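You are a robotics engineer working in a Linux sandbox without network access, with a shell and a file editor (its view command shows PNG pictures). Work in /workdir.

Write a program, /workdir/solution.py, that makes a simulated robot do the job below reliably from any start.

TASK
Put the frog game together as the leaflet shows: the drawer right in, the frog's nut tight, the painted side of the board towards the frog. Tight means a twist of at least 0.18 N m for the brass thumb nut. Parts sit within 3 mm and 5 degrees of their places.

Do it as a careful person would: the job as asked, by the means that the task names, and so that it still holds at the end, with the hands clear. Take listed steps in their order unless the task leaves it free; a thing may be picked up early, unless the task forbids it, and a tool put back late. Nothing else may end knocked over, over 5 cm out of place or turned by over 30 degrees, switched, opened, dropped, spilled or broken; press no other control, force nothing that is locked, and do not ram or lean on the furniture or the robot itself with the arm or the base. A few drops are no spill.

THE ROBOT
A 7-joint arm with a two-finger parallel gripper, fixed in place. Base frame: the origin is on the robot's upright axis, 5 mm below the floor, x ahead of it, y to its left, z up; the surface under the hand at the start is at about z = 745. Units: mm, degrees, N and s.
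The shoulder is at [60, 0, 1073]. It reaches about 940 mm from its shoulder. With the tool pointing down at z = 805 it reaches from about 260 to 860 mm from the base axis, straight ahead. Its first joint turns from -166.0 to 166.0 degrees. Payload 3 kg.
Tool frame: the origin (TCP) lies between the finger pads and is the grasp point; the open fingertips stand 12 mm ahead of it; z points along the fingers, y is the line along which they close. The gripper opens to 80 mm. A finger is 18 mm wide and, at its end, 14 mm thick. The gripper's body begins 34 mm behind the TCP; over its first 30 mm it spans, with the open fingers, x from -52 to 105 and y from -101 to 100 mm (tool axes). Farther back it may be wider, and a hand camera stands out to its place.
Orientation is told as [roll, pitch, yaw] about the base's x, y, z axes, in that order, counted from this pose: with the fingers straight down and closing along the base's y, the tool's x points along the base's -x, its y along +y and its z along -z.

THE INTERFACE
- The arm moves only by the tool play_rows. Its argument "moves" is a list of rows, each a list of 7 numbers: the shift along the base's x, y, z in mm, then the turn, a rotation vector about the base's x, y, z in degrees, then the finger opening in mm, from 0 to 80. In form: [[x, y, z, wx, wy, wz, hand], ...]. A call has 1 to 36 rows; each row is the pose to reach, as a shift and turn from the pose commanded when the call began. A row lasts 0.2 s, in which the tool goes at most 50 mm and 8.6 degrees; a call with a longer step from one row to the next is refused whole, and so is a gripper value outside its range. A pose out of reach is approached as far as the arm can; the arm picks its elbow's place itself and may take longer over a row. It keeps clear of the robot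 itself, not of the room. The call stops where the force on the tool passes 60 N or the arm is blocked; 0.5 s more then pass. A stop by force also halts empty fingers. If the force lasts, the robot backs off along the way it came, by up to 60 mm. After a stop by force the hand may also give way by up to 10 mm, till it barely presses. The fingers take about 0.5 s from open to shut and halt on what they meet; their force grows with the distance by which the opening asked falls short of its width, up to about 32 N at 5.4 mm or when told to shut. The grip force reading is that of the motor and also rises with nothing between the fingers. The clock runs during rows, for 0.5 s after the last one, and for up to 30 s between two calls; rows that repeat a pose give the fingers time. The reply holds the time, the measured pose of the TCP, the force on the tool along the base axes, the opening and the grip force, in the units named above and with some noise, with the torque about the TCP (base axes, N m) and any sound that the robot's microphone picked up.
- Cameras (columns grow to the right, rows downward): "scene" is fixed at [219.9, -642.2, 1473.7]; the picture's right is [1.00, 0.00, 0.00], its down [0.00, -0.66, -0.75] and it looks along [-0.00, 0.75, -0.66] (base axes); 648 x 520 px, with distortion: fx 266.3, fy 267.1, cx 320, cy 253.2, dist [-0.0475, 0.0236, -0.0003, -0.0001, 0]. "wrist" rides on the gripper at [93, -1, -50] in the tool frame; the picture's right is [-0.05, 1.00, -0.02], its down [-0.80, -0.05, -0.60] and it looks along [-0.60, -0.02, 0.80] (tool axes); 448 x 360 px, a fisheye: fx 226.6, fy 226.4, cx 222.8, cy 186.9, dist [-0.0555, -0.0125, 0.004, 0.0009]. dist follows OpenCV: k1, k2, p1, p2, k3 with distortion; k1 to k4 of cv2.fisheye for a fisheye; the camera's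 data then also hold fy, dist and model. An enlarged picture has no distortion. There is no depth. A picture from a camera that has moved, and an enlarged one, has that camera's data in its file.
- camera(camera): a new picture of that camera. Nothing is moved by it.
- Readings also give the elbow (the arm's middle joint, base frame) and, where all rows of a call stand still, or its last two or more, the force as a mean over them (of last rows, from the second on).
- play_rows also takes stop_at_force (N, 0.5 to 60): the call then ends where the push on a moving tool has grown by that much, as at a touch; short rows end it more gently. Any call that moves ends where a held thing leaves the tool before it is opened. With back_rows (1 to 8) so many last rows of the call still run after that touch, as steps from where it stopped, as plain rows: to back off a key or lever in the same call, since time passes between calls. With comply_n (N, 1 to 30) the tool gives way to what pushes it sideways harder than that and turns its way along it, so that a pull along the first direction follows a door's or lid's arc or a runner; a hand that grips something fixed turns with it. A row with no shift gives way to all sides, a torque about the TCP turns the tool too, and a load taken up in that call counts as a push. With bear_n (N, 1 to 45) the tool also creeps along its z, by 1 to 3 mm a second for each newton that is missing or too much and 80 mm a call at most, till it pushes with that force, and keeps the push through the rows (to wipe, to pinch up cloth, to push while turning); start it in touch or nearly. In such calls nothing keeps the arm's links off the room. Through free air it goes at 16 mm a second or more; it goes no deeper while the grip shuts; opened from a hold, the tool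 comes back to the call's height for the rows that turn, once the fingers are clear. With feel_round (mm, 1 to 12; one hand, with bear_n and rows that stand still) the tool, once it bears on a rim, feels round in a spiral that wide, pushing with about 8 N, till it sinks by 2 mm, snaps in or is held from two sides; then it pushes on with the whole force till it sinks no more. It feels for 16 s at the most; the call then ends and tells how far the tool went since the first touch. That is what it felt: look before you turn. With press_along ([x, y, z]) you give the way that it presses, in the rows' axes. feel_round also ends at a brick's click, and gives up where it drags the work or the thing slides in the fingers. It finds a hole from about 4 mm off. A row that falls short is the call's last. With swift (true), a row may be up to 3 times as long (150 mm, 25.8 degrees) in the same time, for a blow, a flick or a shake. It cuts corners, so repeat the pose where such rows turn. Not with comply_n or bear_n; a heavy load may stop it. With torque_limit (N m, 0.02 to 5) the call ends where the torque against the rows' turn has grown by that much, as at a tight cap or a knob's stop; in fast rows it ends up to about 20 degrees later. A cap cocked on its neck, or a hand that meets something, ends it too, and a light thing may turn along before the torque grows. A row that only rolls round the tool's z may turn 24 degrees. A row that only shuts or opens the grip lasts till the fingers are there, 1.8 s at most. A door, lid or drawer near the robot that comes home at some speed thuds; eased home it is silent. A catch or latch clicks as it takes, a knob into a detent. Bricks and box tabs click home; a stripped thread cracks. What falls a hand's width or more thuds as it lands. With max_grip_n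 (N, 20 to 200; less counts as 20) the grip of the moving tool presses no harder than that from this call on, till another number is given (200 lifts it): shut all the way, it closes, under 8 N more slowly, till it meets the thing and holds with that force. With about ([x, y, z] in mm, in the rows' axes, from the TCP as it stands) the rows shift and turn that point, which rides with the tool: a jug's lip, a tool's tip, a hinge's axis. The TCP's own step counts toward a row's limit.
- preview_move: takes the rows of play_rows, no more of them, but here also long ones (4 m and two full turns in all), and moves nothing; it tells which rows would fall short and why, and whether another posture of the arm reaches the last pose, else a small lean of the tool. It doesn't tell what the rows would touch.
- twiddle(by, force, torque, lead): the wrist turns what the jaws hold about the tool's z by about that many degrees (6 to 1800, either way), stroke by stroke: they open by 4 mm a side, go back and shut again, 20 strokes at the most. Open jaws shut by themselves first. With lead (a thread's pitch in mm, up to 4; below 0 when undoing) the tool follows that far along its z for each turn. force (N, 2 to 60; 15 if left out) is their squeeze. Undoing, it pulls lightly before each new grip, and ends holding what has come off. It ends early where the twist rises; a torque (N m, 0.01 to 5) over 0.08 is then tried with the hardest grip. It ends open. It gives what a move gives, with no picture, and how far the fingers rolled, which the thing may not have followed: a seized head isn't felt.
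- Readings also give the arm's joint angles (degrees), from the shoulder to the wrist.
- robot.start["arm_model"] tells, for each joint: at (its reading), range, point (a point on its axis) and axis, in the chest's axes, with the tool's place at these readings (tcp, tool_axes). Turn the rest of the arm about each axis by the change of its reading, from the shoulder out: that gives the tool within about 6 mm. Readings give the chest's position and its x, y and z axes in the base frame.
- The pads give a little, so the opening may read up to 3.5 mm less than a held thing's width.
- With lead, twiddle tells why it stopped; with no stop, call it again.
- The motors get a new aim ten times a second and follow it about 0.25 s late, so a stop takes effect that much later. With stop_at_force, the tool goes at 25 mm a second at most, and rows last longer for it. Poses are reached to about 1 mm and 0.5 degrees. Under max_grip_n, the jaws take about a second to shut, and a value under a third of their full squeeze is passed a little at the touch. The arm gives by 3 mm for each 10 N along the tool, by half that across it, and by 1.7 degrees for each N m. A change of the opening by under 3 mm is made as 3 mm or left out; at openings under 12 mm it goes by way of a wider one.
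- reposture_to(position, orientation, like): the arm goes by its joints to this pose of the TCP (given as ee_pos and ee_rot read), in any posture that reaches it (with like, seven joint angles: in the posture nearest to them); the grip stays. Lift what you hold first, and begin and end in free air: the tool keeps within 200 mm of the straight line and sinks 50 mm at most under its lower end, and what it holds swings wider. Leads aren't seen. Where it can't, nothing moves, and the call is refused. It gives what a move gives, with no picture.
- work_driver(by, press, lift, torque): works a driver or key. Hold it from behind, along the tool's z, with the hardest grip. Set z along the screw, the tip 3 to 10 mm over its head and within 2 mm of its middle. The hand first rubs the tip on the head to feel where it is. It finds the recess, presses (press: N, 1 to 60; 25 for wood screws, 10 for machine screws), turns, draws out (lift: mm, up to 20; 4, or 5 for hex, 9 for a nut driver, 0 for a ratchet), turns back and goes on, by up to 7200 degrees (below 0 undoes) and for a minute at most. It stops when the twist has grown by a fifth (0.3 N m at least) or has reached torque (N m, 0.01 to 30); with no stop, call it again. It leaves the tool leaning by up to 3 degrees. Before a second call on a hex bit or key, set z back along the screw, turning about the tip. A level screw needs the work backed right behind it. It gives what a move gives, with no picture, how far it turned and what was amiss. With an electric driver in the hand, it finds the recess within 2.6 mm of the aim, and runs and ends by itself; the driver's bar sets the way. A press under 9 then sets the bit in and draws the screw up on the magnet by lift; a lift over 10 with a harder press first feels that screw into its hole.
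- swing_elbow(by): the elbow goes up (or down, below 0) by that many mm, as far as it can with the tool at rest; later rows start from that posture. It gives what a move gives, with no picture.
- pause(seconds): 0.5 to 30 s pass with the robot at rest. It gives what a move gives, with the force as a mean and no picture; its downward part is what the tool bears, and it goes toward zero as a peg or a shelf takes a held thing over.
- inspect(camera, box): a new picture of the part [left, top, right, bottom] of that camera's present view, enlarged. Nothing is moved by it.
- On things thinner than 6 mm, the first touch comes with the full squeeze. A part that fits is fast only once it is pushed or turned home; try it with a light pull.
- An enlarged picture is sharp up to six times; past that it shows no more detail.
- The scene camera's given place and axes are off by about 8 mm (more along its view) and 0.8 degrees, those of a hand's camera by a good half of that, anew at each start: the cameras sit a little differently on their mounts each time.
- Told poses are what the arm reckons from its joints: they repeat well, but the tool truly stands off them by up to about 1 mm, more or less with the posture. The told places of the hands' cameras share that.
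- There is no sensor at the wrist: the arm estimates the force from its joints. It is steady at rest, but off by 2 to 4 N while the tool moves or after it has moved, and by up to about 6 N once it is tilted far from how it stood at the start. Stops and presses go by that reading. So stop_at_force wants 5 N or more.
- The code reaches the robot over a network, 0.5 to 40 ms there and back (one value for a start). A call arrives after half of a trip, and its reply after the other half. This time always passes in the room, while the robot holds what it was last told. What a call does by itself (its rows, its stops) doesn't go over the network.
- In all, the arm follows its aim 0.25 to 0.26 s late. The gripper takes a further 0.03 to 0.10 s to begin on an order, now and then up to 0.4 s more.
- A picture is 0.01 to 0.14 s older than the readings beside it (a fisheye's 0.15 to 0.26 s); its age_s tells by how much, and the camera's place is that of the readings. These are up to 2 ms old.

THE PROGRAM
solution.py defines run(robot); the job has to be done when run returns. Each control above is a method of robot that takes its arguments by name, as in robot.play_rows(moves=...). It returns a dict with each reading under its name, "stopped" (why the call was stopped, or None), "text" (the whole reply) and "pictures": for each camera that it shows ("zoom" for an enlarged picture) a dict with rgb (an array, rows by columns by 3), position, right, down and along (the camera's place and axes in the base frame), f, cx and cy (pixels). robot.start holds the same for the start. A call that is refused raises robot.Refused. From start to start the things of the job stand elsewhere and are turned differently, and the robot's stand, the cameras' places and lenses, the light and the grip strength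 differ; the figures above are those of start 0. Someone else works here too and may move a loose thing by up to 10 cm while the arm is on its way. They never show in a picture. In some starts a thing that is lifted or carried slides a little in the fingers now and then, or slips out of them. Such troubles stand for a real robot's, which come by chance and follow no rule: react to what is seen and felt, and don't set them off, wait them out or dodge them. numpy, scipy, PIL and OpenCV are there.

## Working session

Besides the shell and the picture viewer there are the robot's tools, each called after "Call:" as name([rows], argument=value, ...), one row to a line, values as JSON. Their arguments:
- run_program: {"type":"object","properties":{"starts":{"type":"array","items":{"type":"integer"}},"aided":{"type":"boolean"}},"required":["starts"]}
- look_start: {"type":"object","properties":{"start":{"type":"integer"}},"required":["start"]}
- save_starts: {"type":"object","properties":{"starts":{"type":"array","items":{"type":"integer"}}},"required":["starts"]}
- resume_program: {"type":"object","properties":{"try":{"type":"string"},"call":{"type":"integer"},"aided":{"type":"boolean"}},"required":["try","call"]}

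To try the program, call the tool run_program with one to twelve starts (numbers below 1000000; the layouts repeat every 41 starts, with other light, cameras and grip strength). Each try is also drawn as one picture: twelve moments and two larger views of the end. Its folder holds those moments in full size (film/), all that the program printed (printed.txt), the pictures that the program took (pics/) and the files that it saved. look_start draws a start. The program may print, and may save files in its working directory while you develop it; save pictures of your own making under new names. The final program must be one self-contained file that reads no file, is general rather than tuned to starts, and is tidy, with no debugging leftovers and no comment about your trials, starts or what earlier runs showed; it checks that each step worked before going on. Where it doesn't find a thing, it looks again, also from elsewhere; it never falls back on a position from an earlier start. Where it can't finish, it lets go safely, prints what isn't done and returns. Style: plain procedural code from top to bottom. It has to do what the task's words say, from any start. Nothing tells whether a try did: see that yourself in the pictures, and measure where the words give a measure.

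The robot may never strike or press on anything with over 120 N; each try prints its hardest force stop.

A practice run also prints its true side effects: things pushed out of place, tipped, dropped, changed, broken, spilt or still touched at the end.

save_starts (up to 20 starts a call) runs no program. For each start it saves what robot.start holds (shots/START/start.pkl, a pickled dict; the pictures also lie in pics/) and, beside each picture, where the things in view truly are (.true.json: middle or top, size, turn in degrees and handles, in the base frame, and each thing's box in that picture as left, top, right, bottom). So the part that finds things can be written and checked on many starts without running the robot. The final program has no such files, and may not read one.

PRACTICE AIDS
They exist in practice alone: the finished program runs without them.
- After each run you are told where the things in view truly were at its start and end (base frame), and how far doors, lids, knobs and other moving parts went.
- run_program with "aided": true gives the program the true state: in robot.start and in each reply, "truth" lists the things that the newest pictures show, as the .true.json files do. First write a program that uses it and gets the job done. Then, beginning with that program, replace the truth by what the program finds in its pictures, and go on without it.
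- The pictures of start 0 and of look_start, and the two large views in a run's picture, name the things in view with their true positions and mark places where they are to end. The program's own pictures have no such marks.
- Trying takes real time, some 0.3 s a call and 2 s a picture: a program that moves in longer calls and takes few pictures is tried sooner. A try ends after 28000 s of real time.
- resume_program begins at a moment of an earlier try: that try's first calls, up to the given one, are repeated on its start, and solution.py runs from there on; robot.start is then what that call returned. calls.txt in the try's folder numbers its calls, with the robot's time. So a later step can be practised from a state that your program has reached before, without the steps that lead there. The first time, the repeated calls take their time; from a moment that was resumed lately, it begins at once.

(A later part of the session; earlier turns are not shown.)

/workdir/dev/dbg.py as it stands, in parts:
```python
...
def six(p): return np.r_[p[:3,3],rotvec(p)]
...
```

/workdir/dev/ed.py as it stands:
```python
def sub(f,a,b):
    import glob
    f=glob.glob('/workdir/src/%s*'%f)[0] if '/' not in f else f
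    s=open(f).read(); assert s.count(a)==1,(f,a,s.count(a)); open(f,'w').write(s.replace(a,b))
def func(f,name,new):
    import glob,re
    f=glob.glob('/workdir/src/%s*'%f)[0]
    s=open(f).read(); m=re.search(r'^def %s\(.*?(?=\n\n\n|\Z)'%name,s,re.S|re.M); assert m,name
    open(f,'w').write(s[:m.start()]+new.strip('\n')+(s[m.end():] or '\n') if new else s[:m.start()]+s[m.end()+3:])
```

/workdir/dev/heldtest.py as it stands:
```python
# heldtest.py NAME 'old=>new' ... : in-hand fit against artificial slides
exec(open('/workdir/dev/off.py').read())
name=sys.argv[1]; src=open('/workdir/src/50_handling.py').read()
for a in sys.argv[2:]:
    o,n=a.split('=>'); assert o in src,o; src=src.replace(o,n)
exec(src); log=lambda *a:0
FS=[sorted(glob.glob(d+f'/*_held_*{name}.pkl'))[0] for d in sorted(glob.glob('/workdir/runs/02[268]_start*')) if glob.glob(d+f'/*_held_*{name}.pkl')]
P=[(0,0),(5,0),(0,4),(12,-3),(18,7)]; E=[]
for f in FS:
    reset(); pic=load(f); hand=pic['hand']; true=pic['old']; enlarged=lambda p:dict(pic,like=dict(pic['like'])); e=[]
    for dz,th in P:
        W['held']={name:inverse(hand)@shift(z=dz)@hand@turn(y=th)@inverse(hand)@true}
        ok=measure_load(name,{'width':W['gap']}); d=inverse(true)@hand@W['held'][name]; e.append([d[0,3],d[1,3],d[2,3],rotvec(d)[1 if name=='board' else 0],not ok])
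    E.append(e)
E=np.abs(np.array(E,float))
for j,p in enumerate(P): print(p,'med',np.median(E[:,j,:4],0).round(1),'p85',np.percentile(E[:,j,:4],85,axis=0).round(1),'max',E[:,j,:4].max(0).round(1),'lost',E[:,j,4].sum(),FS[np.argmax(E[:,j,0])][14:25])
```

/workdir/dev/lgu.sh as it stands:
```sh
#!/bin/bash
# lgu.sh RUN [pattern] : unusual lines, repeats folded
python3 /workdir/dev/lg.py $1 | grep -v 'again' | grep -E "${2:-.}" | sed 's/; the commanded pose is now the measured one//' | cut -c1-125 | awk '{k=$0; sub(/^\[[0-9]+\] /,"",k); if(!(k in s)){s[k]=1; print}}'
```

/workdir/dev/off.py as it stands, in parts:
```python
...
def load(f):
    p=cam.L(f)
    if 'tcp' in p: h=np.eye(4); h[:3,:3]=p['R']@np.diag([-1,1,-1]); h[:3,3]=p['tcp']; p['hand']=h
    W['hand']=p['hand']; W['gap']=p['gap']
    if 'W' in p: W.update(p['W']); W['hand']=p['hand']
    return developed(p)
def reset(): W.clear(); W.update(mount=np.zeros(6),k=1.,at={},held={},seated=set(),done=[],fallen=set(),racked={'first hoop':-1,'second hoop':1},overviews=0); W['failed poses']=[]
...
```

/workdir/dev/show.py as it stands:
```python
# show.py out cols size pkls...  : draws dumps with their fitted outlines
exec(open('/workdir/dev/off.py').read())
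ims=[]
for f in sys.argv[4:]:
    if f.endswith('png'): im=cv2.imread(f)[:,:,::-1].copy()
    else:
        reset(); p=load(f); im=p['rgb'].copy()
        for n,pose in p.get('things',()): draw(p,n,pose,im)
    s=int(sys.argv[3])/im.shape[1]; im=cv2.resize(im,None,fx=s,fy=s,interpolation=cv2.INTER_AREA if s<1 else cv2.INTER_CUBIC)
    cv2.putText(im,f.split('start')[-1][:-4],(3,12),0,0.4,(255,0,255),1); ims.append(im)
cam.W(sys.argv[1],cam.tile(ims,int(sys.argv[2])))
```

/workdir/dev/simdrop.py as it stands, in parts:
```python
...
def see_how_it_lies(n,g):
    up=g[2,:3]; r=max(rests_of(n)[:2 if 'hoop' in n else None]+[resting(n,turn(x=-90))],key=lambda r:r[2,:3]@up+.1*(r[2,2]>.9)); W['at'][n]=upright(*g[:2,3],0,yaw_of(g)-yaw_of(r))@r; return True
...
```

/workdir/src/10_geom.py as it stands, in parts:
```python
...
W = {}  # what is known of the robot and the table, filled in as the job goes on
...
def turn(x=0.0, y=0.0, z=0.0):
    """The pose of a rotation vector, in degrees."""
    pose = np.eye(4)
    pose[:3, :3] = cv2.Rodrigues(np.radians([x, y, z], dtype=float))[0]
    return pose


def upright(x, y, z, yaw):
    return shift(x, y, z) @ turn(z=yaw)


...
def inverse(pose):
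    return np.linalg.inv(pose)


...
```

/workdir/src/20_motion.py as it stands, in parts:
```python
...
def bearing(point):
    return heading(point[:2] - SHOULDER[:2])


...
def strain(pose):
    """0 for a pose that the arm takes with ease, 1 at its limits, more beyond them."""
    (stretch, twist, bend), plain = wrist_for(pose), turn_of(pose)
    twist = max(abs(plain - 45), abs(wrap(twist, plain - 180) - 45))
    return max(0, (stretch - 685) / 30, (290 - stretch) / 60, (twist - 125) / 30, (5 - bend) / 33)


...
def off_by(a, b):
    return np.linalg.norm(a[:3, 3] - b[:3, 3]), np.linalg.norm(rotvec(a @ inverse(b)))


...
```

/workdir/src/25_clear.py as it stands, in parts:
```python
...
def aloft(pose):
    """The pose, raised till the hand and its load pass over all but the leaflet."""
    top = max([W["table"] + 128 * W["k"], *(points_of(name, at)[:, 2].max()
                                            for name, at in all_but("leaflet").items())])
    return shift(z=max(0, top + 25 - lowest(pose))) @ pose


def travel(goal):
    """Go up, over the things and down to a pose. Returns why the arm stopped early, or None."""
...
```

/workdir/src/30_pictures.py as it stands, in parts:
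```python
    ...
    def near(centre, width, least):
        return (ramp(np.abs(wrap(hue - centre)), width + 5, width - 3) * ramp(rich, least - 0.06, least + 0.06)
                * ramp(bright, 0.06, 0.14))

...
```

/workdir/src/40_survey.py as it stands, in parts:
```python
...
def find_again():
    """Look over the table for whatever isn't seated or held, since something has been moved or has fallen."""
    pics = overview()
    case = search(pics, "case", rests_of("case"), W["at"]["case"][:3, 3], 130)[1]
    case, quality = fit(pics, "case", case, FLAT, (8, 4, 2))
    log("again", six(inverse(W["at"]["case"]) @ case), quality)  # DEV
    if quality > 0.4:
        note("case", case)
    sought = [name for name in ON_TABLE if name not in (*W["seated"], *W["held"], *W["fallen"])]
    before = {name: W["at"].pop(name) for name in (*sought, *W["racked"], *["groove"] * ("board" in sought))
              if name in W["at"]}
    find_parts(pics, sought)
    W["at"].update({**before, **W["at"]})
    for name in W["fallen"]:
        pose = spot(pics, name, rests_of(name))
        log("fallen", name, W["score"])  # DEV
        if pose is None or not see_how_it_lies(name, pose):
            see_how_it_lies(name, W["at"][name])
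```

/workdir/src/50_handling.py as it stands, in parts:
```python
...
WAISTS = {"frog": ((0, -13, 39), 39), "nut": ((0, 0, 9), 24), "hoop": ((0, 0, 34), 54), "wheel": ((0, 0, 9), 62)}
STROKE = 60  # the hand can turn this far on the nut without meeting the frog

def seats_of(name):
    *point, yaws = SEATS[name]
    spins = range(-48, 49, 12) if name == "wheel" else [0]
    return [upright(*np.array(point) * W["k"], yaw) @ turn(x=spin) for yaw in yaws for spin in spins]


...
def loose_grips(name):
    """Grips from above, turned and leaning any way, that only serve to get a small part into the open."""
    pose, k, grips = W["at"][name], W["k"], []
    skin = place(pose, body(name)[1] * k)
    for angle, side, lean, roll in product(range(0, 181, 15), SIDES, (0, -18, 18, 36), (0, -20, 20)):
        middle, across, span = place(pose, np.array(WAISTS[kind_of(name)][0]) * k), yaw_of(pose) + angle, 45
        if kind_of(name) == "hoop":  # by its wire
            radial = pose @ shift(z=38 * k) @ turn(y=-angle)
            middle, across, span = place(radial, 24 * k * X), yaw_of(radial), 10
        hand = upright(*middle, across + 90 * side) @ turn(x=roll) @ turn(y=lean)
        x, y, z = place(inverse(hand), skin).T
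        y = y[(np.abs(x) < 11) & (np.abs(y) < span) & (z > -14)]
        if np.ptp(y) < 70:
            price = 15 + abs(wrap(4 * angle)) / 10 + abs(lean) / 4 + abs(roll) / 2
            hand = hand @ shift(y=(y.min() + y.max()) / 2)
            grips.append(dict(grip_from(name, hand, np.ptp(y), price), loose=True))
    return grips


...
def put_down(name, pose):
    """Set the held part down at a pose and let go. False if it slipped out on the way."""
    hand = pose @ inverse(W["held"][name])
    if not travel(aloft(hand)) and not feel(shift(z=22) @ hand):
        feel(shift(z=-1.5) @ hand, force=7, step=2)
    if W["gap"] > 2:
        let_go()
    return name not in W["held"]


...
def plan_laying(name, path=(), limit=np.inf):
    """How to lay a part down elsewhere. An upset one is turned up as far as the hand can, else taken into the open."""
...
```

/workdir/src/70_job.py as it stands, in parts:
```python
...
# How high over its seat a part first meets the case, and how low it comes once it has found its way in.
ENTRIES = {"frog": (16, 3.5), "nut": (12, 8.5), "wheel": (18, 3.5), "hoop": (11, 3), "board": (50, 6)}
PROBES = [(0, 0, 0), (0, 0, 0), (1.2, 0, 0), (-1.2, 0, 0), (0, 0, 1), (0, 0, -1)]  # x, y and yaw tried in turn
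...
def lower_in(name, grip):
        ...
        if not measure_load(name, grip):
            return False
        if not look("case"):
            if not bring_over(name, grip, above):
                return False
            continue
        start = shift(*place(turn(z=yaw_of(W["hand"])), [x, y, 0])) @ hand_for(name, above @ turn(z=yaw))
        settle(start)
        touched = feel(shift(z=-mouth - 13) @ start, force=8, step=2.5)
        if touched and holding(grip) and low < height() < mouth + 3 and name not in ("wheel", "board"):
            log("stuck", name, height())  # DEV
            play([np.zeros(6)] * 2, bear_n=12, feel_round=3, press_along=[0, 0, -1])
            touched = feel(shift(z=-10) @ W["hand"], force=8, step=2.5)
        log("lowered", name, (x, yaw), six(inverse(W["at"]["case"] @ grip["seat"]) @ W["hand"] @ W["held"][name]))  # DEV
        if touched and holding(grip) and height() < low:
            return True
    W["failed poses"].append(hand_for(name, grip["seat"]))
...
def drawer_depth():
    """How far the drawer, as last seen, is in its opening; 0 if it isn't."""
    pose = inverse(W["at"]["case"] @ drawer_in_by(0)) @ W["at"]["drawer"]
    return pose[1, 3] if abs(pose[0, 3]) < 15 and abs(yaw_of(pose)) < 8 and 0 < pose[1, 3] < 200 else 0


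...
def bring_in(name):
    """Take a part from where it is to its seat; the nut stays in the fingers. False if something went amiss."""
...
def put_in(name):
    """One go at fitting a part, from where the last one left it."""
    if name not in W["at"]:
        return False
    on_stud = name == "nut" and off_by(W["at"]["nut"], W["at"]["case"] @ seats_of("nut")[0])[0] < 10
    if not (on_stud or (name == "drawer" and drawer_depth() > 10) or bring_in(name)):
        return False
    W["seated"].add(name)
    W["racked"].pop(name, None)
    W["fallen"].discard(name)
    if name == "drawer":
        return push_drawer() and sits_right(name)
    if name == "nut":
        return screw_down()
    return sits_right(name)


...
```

```bash
cd /workdir; export OMP_NUM_THREADS=1; (for n in frog nut; do echo $n; python3 dev/heldtest.py $n; done > /tmp/h1 & for n in wheel hoop; do echo $n; python3 dev/heldtest.py $n; done > /tmp/h2; wait); cat /tmp/h1 /tmp/h2; grep -h "_held_" runs/02[12678]_start*/log.txt | python3 -c "
import sys,re,numpy as np
for l in sys.stdin:
    v=np.array(re.findall(r'\[([^\[\]]*)\]',l)[-1].split(),float)
    if abs(v[:3]).max()>5.5 or abs(v[4])>4: print(l.split()[1],v[[0,2,4]],l.split()[-1],end=' | ')"
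```

```text
frog
(0, 0) med [0.2 0.4 0.1 0.2] p85 [0.4 0.8 0.1 0.3] max [0.9 1.3 2.7 0.4] lost 0.0 026_start33
(5, 0) med [0.2 0.2 0.4 1.3] p85 [0.4 0.7 0.7 1.7] max [0.9 2.1 2.6 3.1] lost 0.0 026_start33
(0, 4) med [0.2 0.8 0.8 3.1] p85 [0.4 1.3 0.9 3.4] max [1.1 1.5 2.6 3.6] lost 0.0 026_start33
(12, -3) med [0.2 0.2 0.4 1.4] p85 [0.4 0.7 0.7 1.8] max [0.9 1.9 2.6 3.1] lost 0.0 026_start33
(18, 7) med [0.2 0.3 0.5 1.4] p85 [0.4 0.7 0.8 2.3] max [0.9 2.7 2.8 3.6] lost 0.0 026_start33
nut
(0, 0) med [0. 0. 0. 0.] p85 [0. 0. 0. 0.] max [0. 0. 0. 0.] lost 0.0 022_start18
(5, 0) med [0.1 0.2 0.4 0. ] p85 [0.2 0.3 0.9 0. ] max [0.3 0.6 1.6 0. ] lost 0.0 026_start35
(0, 4) med [1.1 0.6 0.  2. ] p85 [1.1 0.7 0.1 2. ] max [1.2 0.7 0.1 2. ] lost 0.0 022_start23
(12, -3) med [ 0.8  0.5 12.   1.5] p85 [ 0.9  0.5 12.   1.5] max [ 0.9  0.9 15.7  1.5] lost 26.0 022_start17
(18, 7) med [ 1.9  1.1 18.1  3.5] p85 [ 2.   1.2 18.2  3.5] max [ 2.1  1.3 18.2  3.6] lost 25.0 022_start23
wheel
(0, 0) med [0.2 0.6 0.1 0.1] p85 [0.2 1.3 0.5 0.2] max [0.4 1.5 3.1 0.4] lost 1.0 026_start30
(5, 0) med [0.2 0.3 0.5 0.1] p85 [0.3 0.6 1.  0.3] max [0.4 1.2 5.  0.8] lost 1.0 026_start30
(0, 4) med [0.2 0.5 0.2 0.4] p85 [0.3 0.8 0.9 3.6] max [0.5 1.2 3.1 4. ] lost 1.0 026_start32
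(12, -3) med [0.2 0.3 0.6 0.2] p85 [0.2 0.7 1.  0.4] max [ 0.4  1.2 12.   3. ] lost 1.0 026_start30
(18, 7) med [0.2 0.4 0.6 0.2] p85 [0.2 0.7 1.  0.5] max [ 0.4  1.3 18.   7. ] lost 1.0 026_start30
hoop
(0, 0) med [0.2 0.4 0.7 0.2] p85 [0.5 1.  1.5 1. ] max [0.8 1.4 7.  1.6] lost 0.0 028_start43
(5, 0) med [0.2 0.4 0.8 0.9] p85 [0.4 1.  1.6 1.3] max [0.7 1.3 7.  1.6] lost 0.0 028_start43
(0, 4) med [0.2 1.4 0.7 1.1] p85 [0.5 2.  1.4 3.6] max [4.1 2.4 7.  3.6] lost 0.0 022_start24
(12, -3) med [0.2 0.4 0.7 1. ] p85 [0.5 1.  1.5 1.4] max [1.9 1.2 6.9 1.8] lost 0.0 022_start24
(18, 7) med [0.2 0.4 0.9 0.8] p85 [0.4 1.2 1.5 1.6] max [ 7.1  1.3 18.4  2. ] lost 0.0 022_start24
127_held_drawer [-1.93 -2.67  7.63] 0.57 | 800_held_board [  0.99 -10.21  -0.81] 0.62 | 900_held_board [ -3.82 -10.49  -3.1 ] 0.45 | 627_held_second_hoop [-2.85  1.46  5.29] 0.84 | 068_held_wheel [  0.07 -29.98  -0.29] 1.00 | 299_held_first_hoop [-1.42 -7.   -1.11] 0.87 | 192_held_nut [ 6.87 -3.02 -0.83] 0.96 | 254_held_frog [  0.74 -10.78   0.13] 0.86 | 153_held_drawer [  7.98 -18.03   0.04] 0.76 | 293_held_frog [ -0.07 -20.09 -10.2 ] 0.60 | 373_held_board [-4.47 -7.57 -4.24] 0.75 | 
```

```bash
cd /workdir; grep -n "slack = \|sliding" src/50_handling.py; python3 dev/lg.py -a 028_start48 | tail -32 | grep -v look_case | cut -c1-140; dev/lgu.sh 026_start30 | head -20; python3 dev/show.py /tmp/a.png 4 400 $(ls runs/026_start30/*held_wheel.pkl | head -2) runs/028_start43/299_held*.pkl runs/028_start48/4*sits_board.pkl
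```

```text
167:    slack = (0.3, 0.05, 0.1, 0.03, 1.5, 0.03) if big else (0.5, 0.3, 0.1, 0.15, 0.4, 2)
168:    shown, sliding = name, (4 if big else 0.5, 0, 4, 0, 5, 0)
170:        shown, slack, sliding = "bore", (0.05, 0.3, 4, 0.05, 0.05, 0.05), 0
173:    slid = max((fit([pic], shown, start, np.add(slack, sliding), (12, 8, 4, 2, 1.2, 1), hand)
[380] 380_held_second_hoop [-1.3 0.0 1.5 -0.0 -0.6 0.35] 0.79
[386] 386_held_second_hoop [-0.2 0.1 -0.1 -0.0 -0.2 -0.1] 0.70
[393] play_rows row 9: TOUCH [521.9 535.5 832.7] [1.4 -0.6 1.4] gap 54.10 j 12.80 -30.10
[393] lowered second hoop (0, 0) [0.0 -0.0 1.0 -0.3 -0.0 0.33]
[401] sits second hoop 0.72 0.43 0.02 False
[401] plan board 19.2 (([46.2, 0., 111.3, 0., 18.8, 179.01]), (0.0))
[404] 404_look_board [-0.6 0.5 0. 0. 0. 0.05] 0.81
[411] grip board 8.2 8.2 [0.0 -0.0 -1.6 -0.1 0.0 0.36]
[416] 416_held_board [0.2 -0.1 -0.0 -0.0 0.0 0.04] 0.73
[422] SLID 0.73 0.88
[422] 422_held_board [-0.2 -0.0 -4.0 -0.0 -0.4 0.01] 0.88
[429] lowered board (0, 0) [-0.4 0.7 -6.4 0.3 0.3 -0.04]
[432] 432_held_board [-0.0 -0.0 -0. -0.0 0.0 -0.01] 0.90
[439] lowered board (0, 0) [-0.4 0.0 -6.4 -0.2 0.1 -0.04]
[442] 442_held_board [-0.1 0.1 0.0 0.0 -0.2 0.] 0.89
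[449] lowered board (1.2, 0) [-1.9 -0.2 -6.2 -0.1 0.3 -0.14]
[452] 452_held_board [-0.2 -0. 0.0 -0.0 -0.2 0.01] 0.89
[459] lowered board (-1.2, 0) [-0.3 -0.1 -6.3 0.0 0.3 -0.11]
[462] 462_held_board [-0.1 0.0 0. 0. -0.1 -0.01] 0.87
[469] play_rows row 26: TOUCH [492.6 650.8 916.2] [1.9 1.2 4.4] gap 8.40 j 27.00 -112.00
[469] lowered board (0, 1) [-0.9 -0.3 -6.1 0.1 0.3 1.19]
[477] sits board 0.48 0.60 0.01 0.08
== 026_start30
[52] [0.5 0.1 3.0 -0.0 -0.0 -0.06] 1.04 740.49 0.52 0.13 0.73 0.70 0.84 0.69 0.89
[52] room 44.89 6.96 48.98
[52] slide 18 0.00
[61] play_rows row 9: TOUCH [-59.7 550.5 819.9] [3.3 5.2 -1.] gap 43.50 j 17.20 29.20
[61] slid row 9: the force on the tool changed by as much as was asked; the commanded pose now lies on the row's line, as far
[67] 067_look_case [-1.0 -4.4 -0.2 0. 0. -2.12] 0.92
[67] AMISS drawer
[88] room 31.76 31.76 31.76
[88] aside wheel 0 16 (8, ([-196.3, 411.7, 754.0, 0., 0., 0.]))
[105] play_rows row 12: TOUCH [-195.4 413.2 759.9] [-1. 1.4 3.3] gap 63.90 j 36.50 49.10
[108] room 8.43 8.43 8.43
[135] drawer 0 0 [-0.4 -48.7 -0.4 -0.5 0.3 -0.44]
[141] drawer 0 -1.8 [-0.3 0.0 -1.2 -0. 0.1 0.16]
[151] pushed 0.8 [10.9 -4.2 0.8]
[177] SLID 0.68 0.89
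[299] twiddled 6.6 [1.2 -0.3 0.0 -0.0 -0.2 -14.3] time_s: 723.9|ee_pos: [-51.2, 702.0, 835.7]|ee_rot: [0.0, -0.2, 89.6]|wrist
[301] twiddled 6.8 [1.1 -0.1 -0.1 0. -0.0 -15.9] time_s: 737.3|ee_pos: [-51.3, 701.8, 835.5]|ee_rot: [0.0, 0.0, 88.0]|wrist_f
[342] 342_look_first_hoop [0.2 0.3 0. 0. 0. -0.71] 0.50
[353] SLID 0.66 0.88Traceback (most recent call last):
  File "/workdir/dev/show.py", line 7, in <module>
    reset(); p=load(f); im=p['rgb'].copy()
               ~~~~^^^
  File "<string>", line 7, in load
  File "/workdir/dev/cam.py", line 43, in L
    def L(f): return pickle.load(open(f,'rb'))
                                 ~~~~^^^^^^^^
FileNotFoundError: [Errno 2] No such file or directory: 'runs/028_start43/299_held*.pkl'
```

View /tmp/a.png

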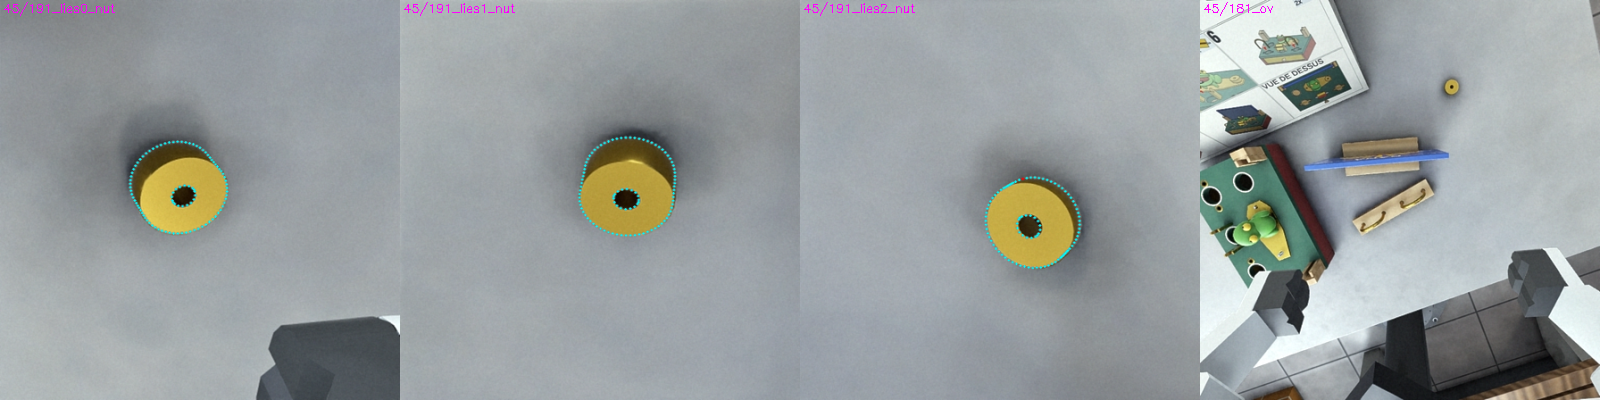

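```bash
cd /workdir; cat > /tmp/e.py <<'E'
exec(open('/workdir/dev/ed.py').read())
sub('50','''    slack = (0.3, 0.05, 0.1, 0.03, 1.5, 0.03) if big else (0.5, 0.3, 0.1, 0.15, 0.4, 2)
    shown, sliding = name, (4 if big else 0.5, 0, 4, 0, 5, 0)
    if name == "nut":  # only its bore stands out against the frog's brass plate
        shown, slack, sliding = "bore", (0.05, 0.3, 4, 0.05, 0.05, 0.05), 0
''','''    shown = "bore" if name == "nut" else name  # only that stands out against the frog's brass plate
    slack, sliding = PLAY.get(name, PLAY["other"])
''')
sub('50','''STROKE = 60 ''','''# How far a part may sit off in the fingers, along and about the hand's axes, and how much more once it has slid.
PLAY = {"drawer": ((0.3, 0.05, 0.1, 0.03, 1.5, 0.03), (4, 0, 4, 0, 5, 0)),
        "board": ((0.3, 0.6, 0.1, 0.2, 1.5, 0.2), (0.3, 0, 4, 0, 5, 0)),
        "nut": ((0.05, 0.3, 4, 0.05, 0.05, 0.05), 0),
        "other": ((0.5, 0.3, 0.1, 0.15, 0.4, 2), (0.5, 0, 4, 0, 5, 0))}
STROKE = 60 ''')
sub('50','''    hand = pose @ inverse(W["held"][name])
    if not travel(aloft(hand))''','''    frame = upright(*pose[:3, 3], bearing(pose[:3, 3]))
    hand = min((frame @ turn(y=-lean) @ inverse(frame) @ pose @ inverse(W["held"][name]) for lean in range(0, 19, 3)),
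               key=lambda hand: max(1.2, strain(hand)))
    if not travel(aloft(hand))''')
sub('50','(0, -18, 18, 36)','(0, -18, 15, 27, 39)')
sub('70','"nut": (12, 8.5)','"nut": (12, 9.3)')
sub('70','-mouth - 13','-1.2 * mouth - 11')
sub('70','''    on_stud = name == "nut" and off_by(W["at"]["nut"], W["at"]["case"] @ seats_of("nut")[0])[0] < 10
    if not (on_stud or (name == "drawer" and drawer_depth() > 10) or bring_in(name)):
''','''    in_seat = any(near(W["at"][name], W["at"]["case"] @ seat, 0.1, 0.1) for seat in seats_of(name))
    if not (in_seat or (name == "drawer" and drawer_depth() > 10) or bring_in(name)):
''')
sub('40','''        if pose is None or not see_how_it_lies(name, pose):
            see_how_it_lies(name, W["at"][name])
''','''        if not any(guess is not None and see_how_it_lies(name, guess) for guess in (pose, W["at"][name])):
            W["at"][name] = W["at"]["case"] @ seats_of(name)[0]  # the next go checks whether it stayed behind there
''')
E
python3 /tmp/e.py; OMP_NUM_THREADS=1 python3 - <<'E'
exec(open('/workdir/dev/off.py').read())
reset(); load('/workdir/runs/028_start45/191_step_nut.pkl'); t=time.time(); p=plan_laying('nut'); print(p and six(W['at']['nut']@p[0]['take']),time.time()-t)
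E
for s in 40 42 43 44 46 49 50 51; do dev/lgu.sh 028_start$s | grep -vE "room|slide [0-9]|aside|SLID|^\[5.\] \[|pushed"; done
```

```text
aside nut 0 0
[] 0.40084099769592285
== 028_start40
[67] 067_look_case [-2.0 -0.4 -0.0 0. -0. -0.25] 0.97
[266] twiddled 7.3 [0.3 0.5 1.1 0.0 0. -3.66] 35.60
[268] twiddled 7.5 [0.0 0.7 0.1 0.0 0. -4.26] 35.60
[282] grip wheel 0.0 59.9 [0.4 -0.1 -0.2 -0.1 -0.1 -0.13] BAD
[282] AMISS wheel
[369] play_rows row 7: TOUCH [675.2 477.7 839.9] [-3.2 0.8 0.9] gap 50.80 j 24.40 96.10
[369] stuck first hoop 8.28
[400] 400_held_second_hoop [-0.3 -0.3 0. 0.0 0.1 -0.25] 0.49
== 028_start42
[364] 364_held_board [3.5 -0.0 -0.5 -0.0 -0.1 0.02] 0.60
[370] 370_held_board [-3.4 0.0 -1.1 0.0 0.0 0.01] 0.86
== 028_start43
[96] 096_look_drawer [-2.2 0.4 0. -0. -0. 0.06] 0.85
[104] 104_held_drawer [-0.1 -0. 0.0 0.0 2.0 -0.01] 0.59
[112] drawer 0 0 [0.4 -52.9 0.1 -0.1 0.0 0.08]
[121] drawer 0 -1.8 [0.2 -0.0 -1.7 -0.0 -0.0 -0.13]
[126] 126_look_case [-0.0 3.8 -0.0 -0. -0. 0.4] 0.79
[135] 135_look_case [0.3 4.2 0.0 -0. 0. -0.01] 0.96
[171] sits frog 0.59 1.85 0.00 False
[186] play_rows row 7: the held thing left the tool ['heard: thud'] [756.5 58.3 907.2] [-0.6 -0.8 1.] gap 0.00 j 28.30 -114.1
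[186] AMISS nut
[207] fallen nut 0.62
[217] lies nut [0.9 0.8 0.3 0.3] [767.0 27.3 736.4 0. -0. -8.05] 0.00
[361] 361_look_first_hoop [-1.0 -1.1 0. -0. 0. -1.25] 0.49
[372] 372_held_first_hoop [-0.5 -0.7 -2.4 -0.0 -1.5 -0.46] 0.91
[396] 396_look_second_hoop [-1.4 -1.1 0. -0. 0. -0.92] 0.47
== 028_start44
[107] 107_look_case [0.3 5.1 0.5 0. 0. -0.05] 0.92
[146] sits frog 0.62 1.66 0.01 False
[248] twiddled 6.3 [0.9 0.6 0.2 -0.0 0.0 -6.78] 35.10
[270] 270_look_case [-0.5 5.8 -0.3 0. -0. -3.83] 0.89
[351] play_rows row 6: TOUCH [337. 404. 835.1] [-0.1 -1.2 -0.9] gap 49.60 j 22.40 30.50
[351] stuck second hoop 8.01
== 028_start46
[55] 055_look_case [-0.9 -1.8 0.0 0. 0. -0.36] 0.10
[55] AMISS drawer
[111] 111_look_case [-2.0 -0.2 0.0 0. -0. -0.02] 0.95
[186] sits frog 0.54 1.62 0.01 False
[213] play_rows row 7: TOUCH [597.5 466.5 831.4] [1. -0.4 -0.4] gap 23.40 j 8.70 -129.80
[213] stuck nut 10.00
[317] lowered wheel (0, 0) [0.3 -1.6 -0.6 -0.2 -0.0 0.1]
[406] 406_held_board [0.1 0.0 -3.1 0.0 -1.0 -0.04] 0.79
[412] 412_held_board [0.7 -0.0 3.2 -0.0 1.0 0.] 0.97
== 028_start49
[68] 068_look_case [-1.9 -2.2 0.0 0. -0. 0.68] 0.94
[124] 124_look_case [0.0 3.8 -0.1 -0. 0. -0.23] 0.92
[126] sits drawer 0.92 1.57 0.00 False
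[274] twiddled 7.0 [1.1 0.1 -0.2 -0.1 0.0 -29.22] 38.70
[276] twiddled 7.1 [1.0 -0.1 0.2 -0.1 0.1 -6.82] 38.70
[387] sits second hoop 0.66 2.58 5.00 False
[387] AMISS second hoop
== 028_start50
[121] 121_held_drawer [-0.1 0. -0.1 -0.0 0.8 -0.01] 0.49
[185] sits frog 0.59 1.97 0.01 False
[215] lowered nut (0, 0) [-0.6 0.0 7.7 0.0 0.1 0.16]
[298] twiddled 6.8 [-0.5 0.9 0.7 -0. -0.1 -7.44] 39.40
[300] twiddled 7.0 [-0.4 0.7 0.4 0. -0.1 -0.14] 40.00
[330] lowered wheel (0, 0) [-0.0 1.3 -1.3 0.0 -0.0 -0.45]
== 028_start51
[66] play_rows row 7: the held thing left the tool [] [508.4 298. 822.2] [-1.2 1.3 0.6] gap 0.00 j 27.60 -103.30
[66] AMISS drawer
[87] fallen frog 0.66
[97] lies frog [0.7 0.0 0.0 0.0 0.2 0.7] [512.4 284.2 748.1 0. 0. -128.44] 0.00
[131] 131_look_case [-2.0 -0.4 -0.1 0. 0. -0.03] 0.93
[140] 140_look_drawer [-0.5 -0.1 0. 0. -0. 6.05] 0.02
[162] fallen frog 0.71
[172] lies frog [0.8 0.1 0.0 0.0 0.2 0.8] [567.7 126.2 748.1 -0. 0. 29.77] 0.00
[217] 217_look_case [0.7 5.3 0.0 0. 0. 0.12] 0.94
[364] twiddled 6.3 [0.4 0.7 1.0 0.0 0.1 -16.57] 39.60
[366] twiddled 6.5 [0.3 0.4 1.1 0.0 0.1 -5.57] 39.20
[386] 386_held_wheel [0.8 -0.1 -3.2 -0.0 0.4 0.55] 0.98
[434] play_rows row 4: TOUCH [330.8 386.5 859.1] [-1.3 0.8 0.7] gap 55.20 j 37.30 -67.90
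[434] stuck first hoop 11.78
[436] lowered first hoop (0, 0) [-1.5 0.0 1.1 -0.3 0.3 3.55]
[447] 447_look_second_hoop [-2.0 -0.2 0. -0. -0. -0.19] 0.59
[490] 490_held_board [3.6 -0.0 -5.1 0. -0.4 0.] 0.58
[496] 496_held_board [-0.1 -0.0 0.0 -0.0 1.9 0.01] 0.31
[503] lowered board (0, 0) [-1.3 -0.4 -3.5 -0.1 0.1 -0.06]
```

```bash
cd /workdir && wc -l src/*.py && cat dev/build.sh
```

```text
021: 12 starts, only start 9 assembled (12 starts run in parallel: 22 min); many different failures being analysed
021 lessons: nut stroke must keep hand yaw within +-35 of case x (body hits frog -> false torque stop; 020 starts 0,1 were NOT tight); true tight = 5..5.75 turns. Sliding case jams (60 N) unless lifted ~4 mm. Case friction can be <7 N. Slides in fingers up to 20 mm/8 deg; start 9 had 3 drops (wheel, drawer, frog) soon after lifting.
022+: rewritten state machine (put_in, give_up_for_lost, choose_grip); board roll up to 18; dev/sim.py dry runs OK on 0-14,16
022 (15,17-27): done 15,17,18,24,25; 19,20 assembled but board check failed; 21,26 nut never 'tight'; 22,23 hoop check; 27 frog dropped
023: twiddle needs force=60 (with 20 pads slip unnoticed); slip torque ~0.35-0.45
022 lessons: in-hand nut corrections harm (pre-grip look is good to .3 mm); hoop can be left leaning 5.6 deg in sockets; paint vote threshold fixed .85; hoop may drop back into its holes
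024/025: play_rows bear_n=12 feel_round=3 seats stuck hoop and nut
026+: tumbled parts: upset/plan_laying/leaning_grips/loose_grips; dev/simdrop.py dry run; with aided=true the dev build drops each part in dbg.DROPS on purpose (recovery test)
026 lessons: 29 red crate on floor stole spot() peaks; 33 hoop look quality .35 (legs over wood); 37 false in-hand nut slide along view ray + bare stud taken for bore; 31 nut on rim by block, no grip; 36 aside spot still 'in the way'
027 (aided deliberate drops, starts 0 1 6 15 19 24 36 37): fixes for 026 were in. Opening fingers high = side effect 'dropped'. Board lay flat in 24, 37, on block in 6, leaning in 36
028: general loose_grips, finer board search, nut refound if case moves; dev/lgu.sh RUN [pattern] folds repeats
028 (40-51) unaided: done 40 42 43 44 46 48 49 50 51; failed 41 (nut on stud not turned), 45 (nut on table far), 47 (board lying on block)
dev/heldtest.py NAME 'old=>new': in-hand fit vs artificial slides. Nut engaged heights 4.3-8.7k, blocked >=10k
   79 src/10_geom.py
   94 src/15_shapes.py
  127 src/20_motion.py
   79 src/25_clear.py
  279 src/30_pictures.py
  294 src/40_survey.py
  261 src/50_handling.py
  131 src/60_room.py
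  271 src/70_job.py
 1615 total
#!/bin/bash
# build.sh [final | resume RUN/NNN_step.pkl]
cd /workdir
if [ "$1" = final ]; then cat src/*.py | grep -v '# DEV$' > solution.py
else cat src/*.py dev/dbg.py > solution.py
 if [ "$1" = resume ]; then python3 - "$2" >> solution.py <<'P'
import pickle,sys,base64,zlib
d=pickle.load(open(sys.argv[1],'rb'))['W']; d.pop('edge scores',0); d.pop('truth',0)
print(f"""
def run(robot):
    import base64,zlib
    W.update(pickle.loads(zlib.decompress(base64.b64decode({base64.b64encode(zlib.compress(pickle.dumps(d)))!r})))); W['robot']=robot; call('pause',seconds=.5); work()
""")
P
 fi
fi
```

```bash
cd /workdir && cat src/70_job.py
```

```text
# ---------------------------------------------------------------- the steps of the leaflet

# How high over its seat a part first meets the case, and how low it comes once it has found its way in.
ENTRIES = {"frog": (16, 3.5), "nut": (12, 9.3), "wheel": (18, 3.5), "hoop": (11, 3), "board": (50, 6)}
PROBES = [(0, 0, 0), (0, 0, 0), (1.2, 0, 0), (-1.2, 0, 0), (0, 0, 1), (0, 0, -1)]  # x, y and yaw tried in turn


def hand_for(name, pose_in_case):
    return W["at"]["case"] @ pose_in_case @ inverse(W["held"][name])


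def bring_over(name, grip, pose_in_case):
    """Carry the held part to high over a pose in the case, and measure both."""
    for _ in range(3):
        if travel(aloft(hand_for(name, pose_in_case))) or not measure_load(name, grip):
            return False
        if look("case"):
            return (trouble(hand_for(name, shift(z=1) @ grip["seat"]), grip["width"], W["at"]) < np.inf
                    and not travel(aloft(hand_for(name, pose_in_case))))
        find_again()
    return False


def lower_in(name, grip):
    """Lower the held part into its seat. True if it is felt to stop down there."""
    def height():
        return (W["hand"] - hand_for(name, grip["seat"]))[2, 3]

    mouth, low = np.array(ENTRIES[kind_of(name)]) * W["k"]
    above = shift(z=mouth + 5) @ grip["seat"]
    if not bring_over(name, grip, above):
        return False
    for x, y, yaw in PROBES:
        if height() < mouth + 5:
            move(shift(z=mouth + 8 - height()) @ W["hand"], step=5)
        elif feel(shift(z=3) @ hand_for(name, above)):
            move(shift(z=12) @ W["hand"], step=5)
        if not measure_load(name, grip):
            return False
        if not look("case"):
            if not bring_over(name, grip, above):
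                return False
            continue
        start = shift(*place(turn(z=yaw_of(W["hand"])), [x, y, 0])) @ hand_for(name, above @ turn(z=yaw))
        settle(start)
        touched = feel(shift(z=-1.2 * mouth - 11) @ start, force=8, step=2.5)
        if touched and holding(grip) and low < height() < mouth + 3 and name not in ("wheel", "board"):
            log("stuck", name, height())  # DEV
            play([np.zeros(6)] * 2, bear_n=12, feel_round=3, press_along=[0, 0, -1])
            touched = feel(shift(z=-10) @ W["hand"], force=8, step=2.5)
        log("lowered", name, (x, yaw), six(inverse(W["at"]["case"] @ grip["seat"]) @ W["hand"] @ W["held"][name]))  # DEV
        if touched and holding(grip) and height() < low:
            return True
    W["failed poses"].append(hand_for(name, grip["seat"]))
    return False


def screw_down():
    """Turn the nut down its stud, stroke by stroke, till it twice stands a twist well over 0.18 N m."""
    grip = grips_of("nut")[0]
    if off_by(W["hand"], W["at"]["nut"] @ grip["hold"])[0] > 20:
        W["opening"] = grip["width"] + 12
        if travel(aloft(W["at"]["nut"] @ grip["hold"])) or not look("case"):
            return False
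        if not feel(*(shift(z=z) @ W["at"]["nut"] @ grip["hold"] for z in (30, 2))):
            fingers(0)
        if not holding(grip):
            let_go()
            if look("case"):
                give_up_for_lost("nut", W["at"]["nut"])
            return False
    seated, W["opening"] = W["at"]["nut"] @ grip["hold"], grip["width"] + 12
    start, stops = upright(*W["hand"][:3, 3], yaw_of(seated)), 0
    for turns in np.arange(0, 9, STROKE / 360):
        if turns:
            start[2, 3] = max(start[2, 3] - STROKE / 360, seated[2, 3])
            move(start, step_turn=8)
        torque = 0.28 if turns < 8 else 0.21  # smooth pads slip before the higher one
        stopped = call("twiddle", by=STROKE, force=60, torque=torque, lead=1.0)["stopped"]
        stops = stops + 1 if "torque" in (stopped or "") else 0
        if stops or not turns: log("twiddled", turns, six(inverse(seated) @ W["hand"]), W["gap"])  # DEV
        if stops == 2 or W["gap"] < grip["width"]:
            break
    let_go()
    return stops == 2


def start_drawer(grip):
    """Put the held drawer's back into the opening. True if it went in."""
    def held_squarely():
        return measure_load("drawer", grip) and near(inverse(W["held"]["drawer"]), grip["hold"], 6, 3.5)

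    before = drawer_in_by(-8)
    if travel(aloft(hand_for("drawer", before))) or not held_squarely() or feel(hand_for("drawer", before)):
        return False
    for side, up in ((0, 0), (0, -1.8), (1.2, 0), (-1.2, 0), (0, 1.8)):
        if not held_squarely():
            return False
        offset = shift(side, 0, up)
        settle(hand_for("drawer", offset @ before))
        if not feel(hand_for("drawer", offset @ drawer_in_by(15)), force=6, step=1.5):
            feel(hand_for("drawer", offset @ grip["seat"]), force=7, step=4)
        log("drawer", side, up, six(inverse(W["at"]["case"] @ grip["seat"]) @ W["hand"] @ W["held"]["drawer"]))  # DEV
        if off_by(W["hand"], hand_for("drawer", grip["seat"]))[0] < 20:
            return True
        move(hand_for("drawer", before), step=8)
    return False


def drawer_depth():
    """How far the drawer, as last seen, is in its opening; 0 if it isn't."""
    pose = inverse(W["at"]["case"] @ drawer_in_by(0)) @ W["at"]["drawer"]
    return pose[1, 3] if abs(pose[0, 3]) < 15 and abs(yaw_of(pose)) < 8 and 0 < pose[1, 3] < 200 else 0


def push_drawer():
    """Push the drawer home by its knob, with the fingers shut, till the case itself begins to slide."""
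    def pusher(y, stance):
        return W["at"]["case"] @ shift(0, y, 2 - 38 * k) @ stance

    def awkward(stance):
        return max(4, trouble(pusher(out, stance), 0, W["at"]) + strain(pusher(home, stance))
                   + 12 / max(0.01, gap_between(0, pusher(home, stance), "case", W["at"]["case"])))

    k, W["opening"] = W["k"], 0
    out, home = min(drawer_depth(), 55) - 243 * k - 24, -95 * k - 10
    stance = min((turn(x=lean) @ turn(z=yaw) for lean in (20, 14, 26) for yaw in (90, -90)), key=awkward)
    if travel(aloft(pusher(out, stance))) or not look("case") or feel(pusher(out, stance)):
        return False
    feel(pusher(home + 4, stance), force=25, step=4)
    short = home - place(inverse(W["at"]["case"]), W["hand"][:3, 3])[1]
    log("pushed", short, W["force"])  # DEV
    W["at"]["drawer"] = W["at"]["case"] @ shift(y=-short * (short > 4)) @ seats_of("drawer")[0]
    move(shift(*(-20 * W["at"]["case"][:3, 1])) @ W["hand"], step=8)
    return short <= 4


def choose_grip(name):
    """A grip that does from where a part lies to its seat, after making room or laying it anew. None if it fails."""
    if name == "drawer" and not make_room():
        return None
    for _ in range(5):
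        grip, cost = (None, np.inf) if upset(name) else easiest(grips_with_seats(name), name, W["at"])
        plan = cost > 60 and name not in ("board", *W["racked"]) and plan_laying(name, limit=cost - 30)
        if not plan:
            log("plan", name, cost, grip and (six(grip["take"]), yaw_of(grip["seat"])))  # DEV
            if grip or "first hoop" in W["seated"] or not make_room():  # that hoop bars the holes to slide the case by
                return grip
        elif not set_aside(name, *plan):
            break
    return None


def bring_in(name):
    """Take a part from where it is to its seat; the nut stays in the fingers. False if something went amiss."""
    grip = choose_grip(name)
    if grip is None:
        return False
    if name == "drawer":  # when held it hides the case from the camera, so the case is measured before and after
        if travel(aloft(W["at"]["case"] @ grip["seat"] @ grip["hold"])) or not look("case"):
            return False
        if not pick_up(name, grip) or not start_drawer(grip):
            return False
        let_go()
        return look("case") and drawer_depth() > 10
    if not pick_up(name, grip) or not lower_in(name, grip):
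        return False
    if name != "nut":
        let_go()
    W["held"].clear()
    W["at"][name] = W["at"]["case"] @ grip["seat"]
    return True


def give_up_for_lost(name, last_seen):
    """Have a part sought on the table next time, in any way that it may lie."""
    W["at"][name] = last_seen
    W["seated"].discard(name)
    W["held"].pop(name, None)
    W["racked"].pop(name, None)
    if kind_of(name) in TUMBLED:
        W["fallen"].add(name)


def sits_right(name):
    """Look whether a part is in its seat, from up to three sides."""
    at, W["opening"] = W["at"], 80
    shown = "knob" if name == "drawer" else name
    slant, distance = {"drawer": (8, 230), "board": (40, 330)}.get(name, (25, 230))
    spins = {"wheel": range(0, 180, 15), "hoop": (0, -5, 5)}.get(kind_of(name), [0])
    for yaw in (90, 45, 135):
        look_from(points_of(shown, at[name]).mean(0), distance,
                  yaw_of(at["case"]) + yaw + np.array([0, -30, 30, -60, 60]), slant)
        if not look("case"):
            find_again()
            continue
        pic = enlarged(around(shown, at[name], 15))
        pose, quality = max((fit([pic], shown, at[name] @ turn(x=spin), (3, 3, 0.03, 0.02, 0.02, 0.5), (3, 1.5, 1))
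                             for spin in spins), key=lambda found: found[1])
        off = np.linalg.norm(points_of(shown, pose).mean(0) - points_of(shown, at[name]).mean(0))
        dump(pic, "sits_" + name, (shown, pose))  # DEV
        log("sits", name, quality, off, tilt_of(pose), name == "board" and paint_in_front([pic], pose))  # DEV
        if quality < 0.3:
            continue
        if name == "board" and paint_in_front([pic], pose) < 0:
            at[name] = pose @ turn(z=180)
            return False
        if kind_of(name) == "hoop" and tilt_of(pose) > 3:
            at[name] = pose
            return False
        if off < (2.5 if name == "drawer" else 3.5):
            return True
    give_up_for_lost(name, at[name])
    return False


def put_in(name):
    """One go at fitting a part, from where the last one left it."""
    if name not in W["at"]:
        return False
    in_seat = any(near(W["at"][name], W["at"]["case"] @ seat, 0.1, 0.1) for seat in seats_of(name))
    if not (in_seat or (name == "drawer" and drawer_depth() > 10) or bring_in(name)):
        return False
    W["seated"].add(name)
    W["racked"].pop(name, None)
    W["fallen"].discard(name)
    if name == "drawer":
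        return push_drawer() and sits_right(name)
    if name == "nut":
        return screw_down()
    return sits_right(name)


def clear_hand():
    """Put back what the hand still holds, or note that it has fallen, and raise the hand."""
    for name in list(W["held"]):
        if W["gap"] < 2 or not put_down(name, W["taken from"]):
            give_up_for_lost(name, W["taken from"])
    let_go()


def work():
    """Fit the parts in the leaflet's order, with several goes at each. Stops at the first that won't go in."""
    for name in SEATS:
        for _ in range(8 * (name not in W["done"])):
            dump(W["wide"], "step_" + name)  # DEV
            if put_in(name):
                W["done"].append(name)
                break
            log("AMISS", name)  # DEV
            clear_hand()
            find_again()
        if name not in W["done"]:
            return


def run(robot):
    W.update(robot=robot, opening=80, k=1.0, table=745.0, mount=np.zeros(6), overviews=0, at={}, held={},
             racked={"first hoop": -1, "second hoop": 1}, fallen=set(), seated=set(), done=[])
    W["failed poses"] = []
    try:
        call("pause", seconds=0.5)
        if survey():
            log(W["mount"], W["k"], W["table"], *W["scores"].values())  # DEV
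            work()
    except robot.Refused as refusal:
        print("The robot refused a call:", refusal)
        with suppress(robot.Refused):
            clear_hand()
    if len(W["done"]) < len(SEATS):
        print("Not fitted:", ", ".join(name for name in SEATS if name not in W["done"]))
```

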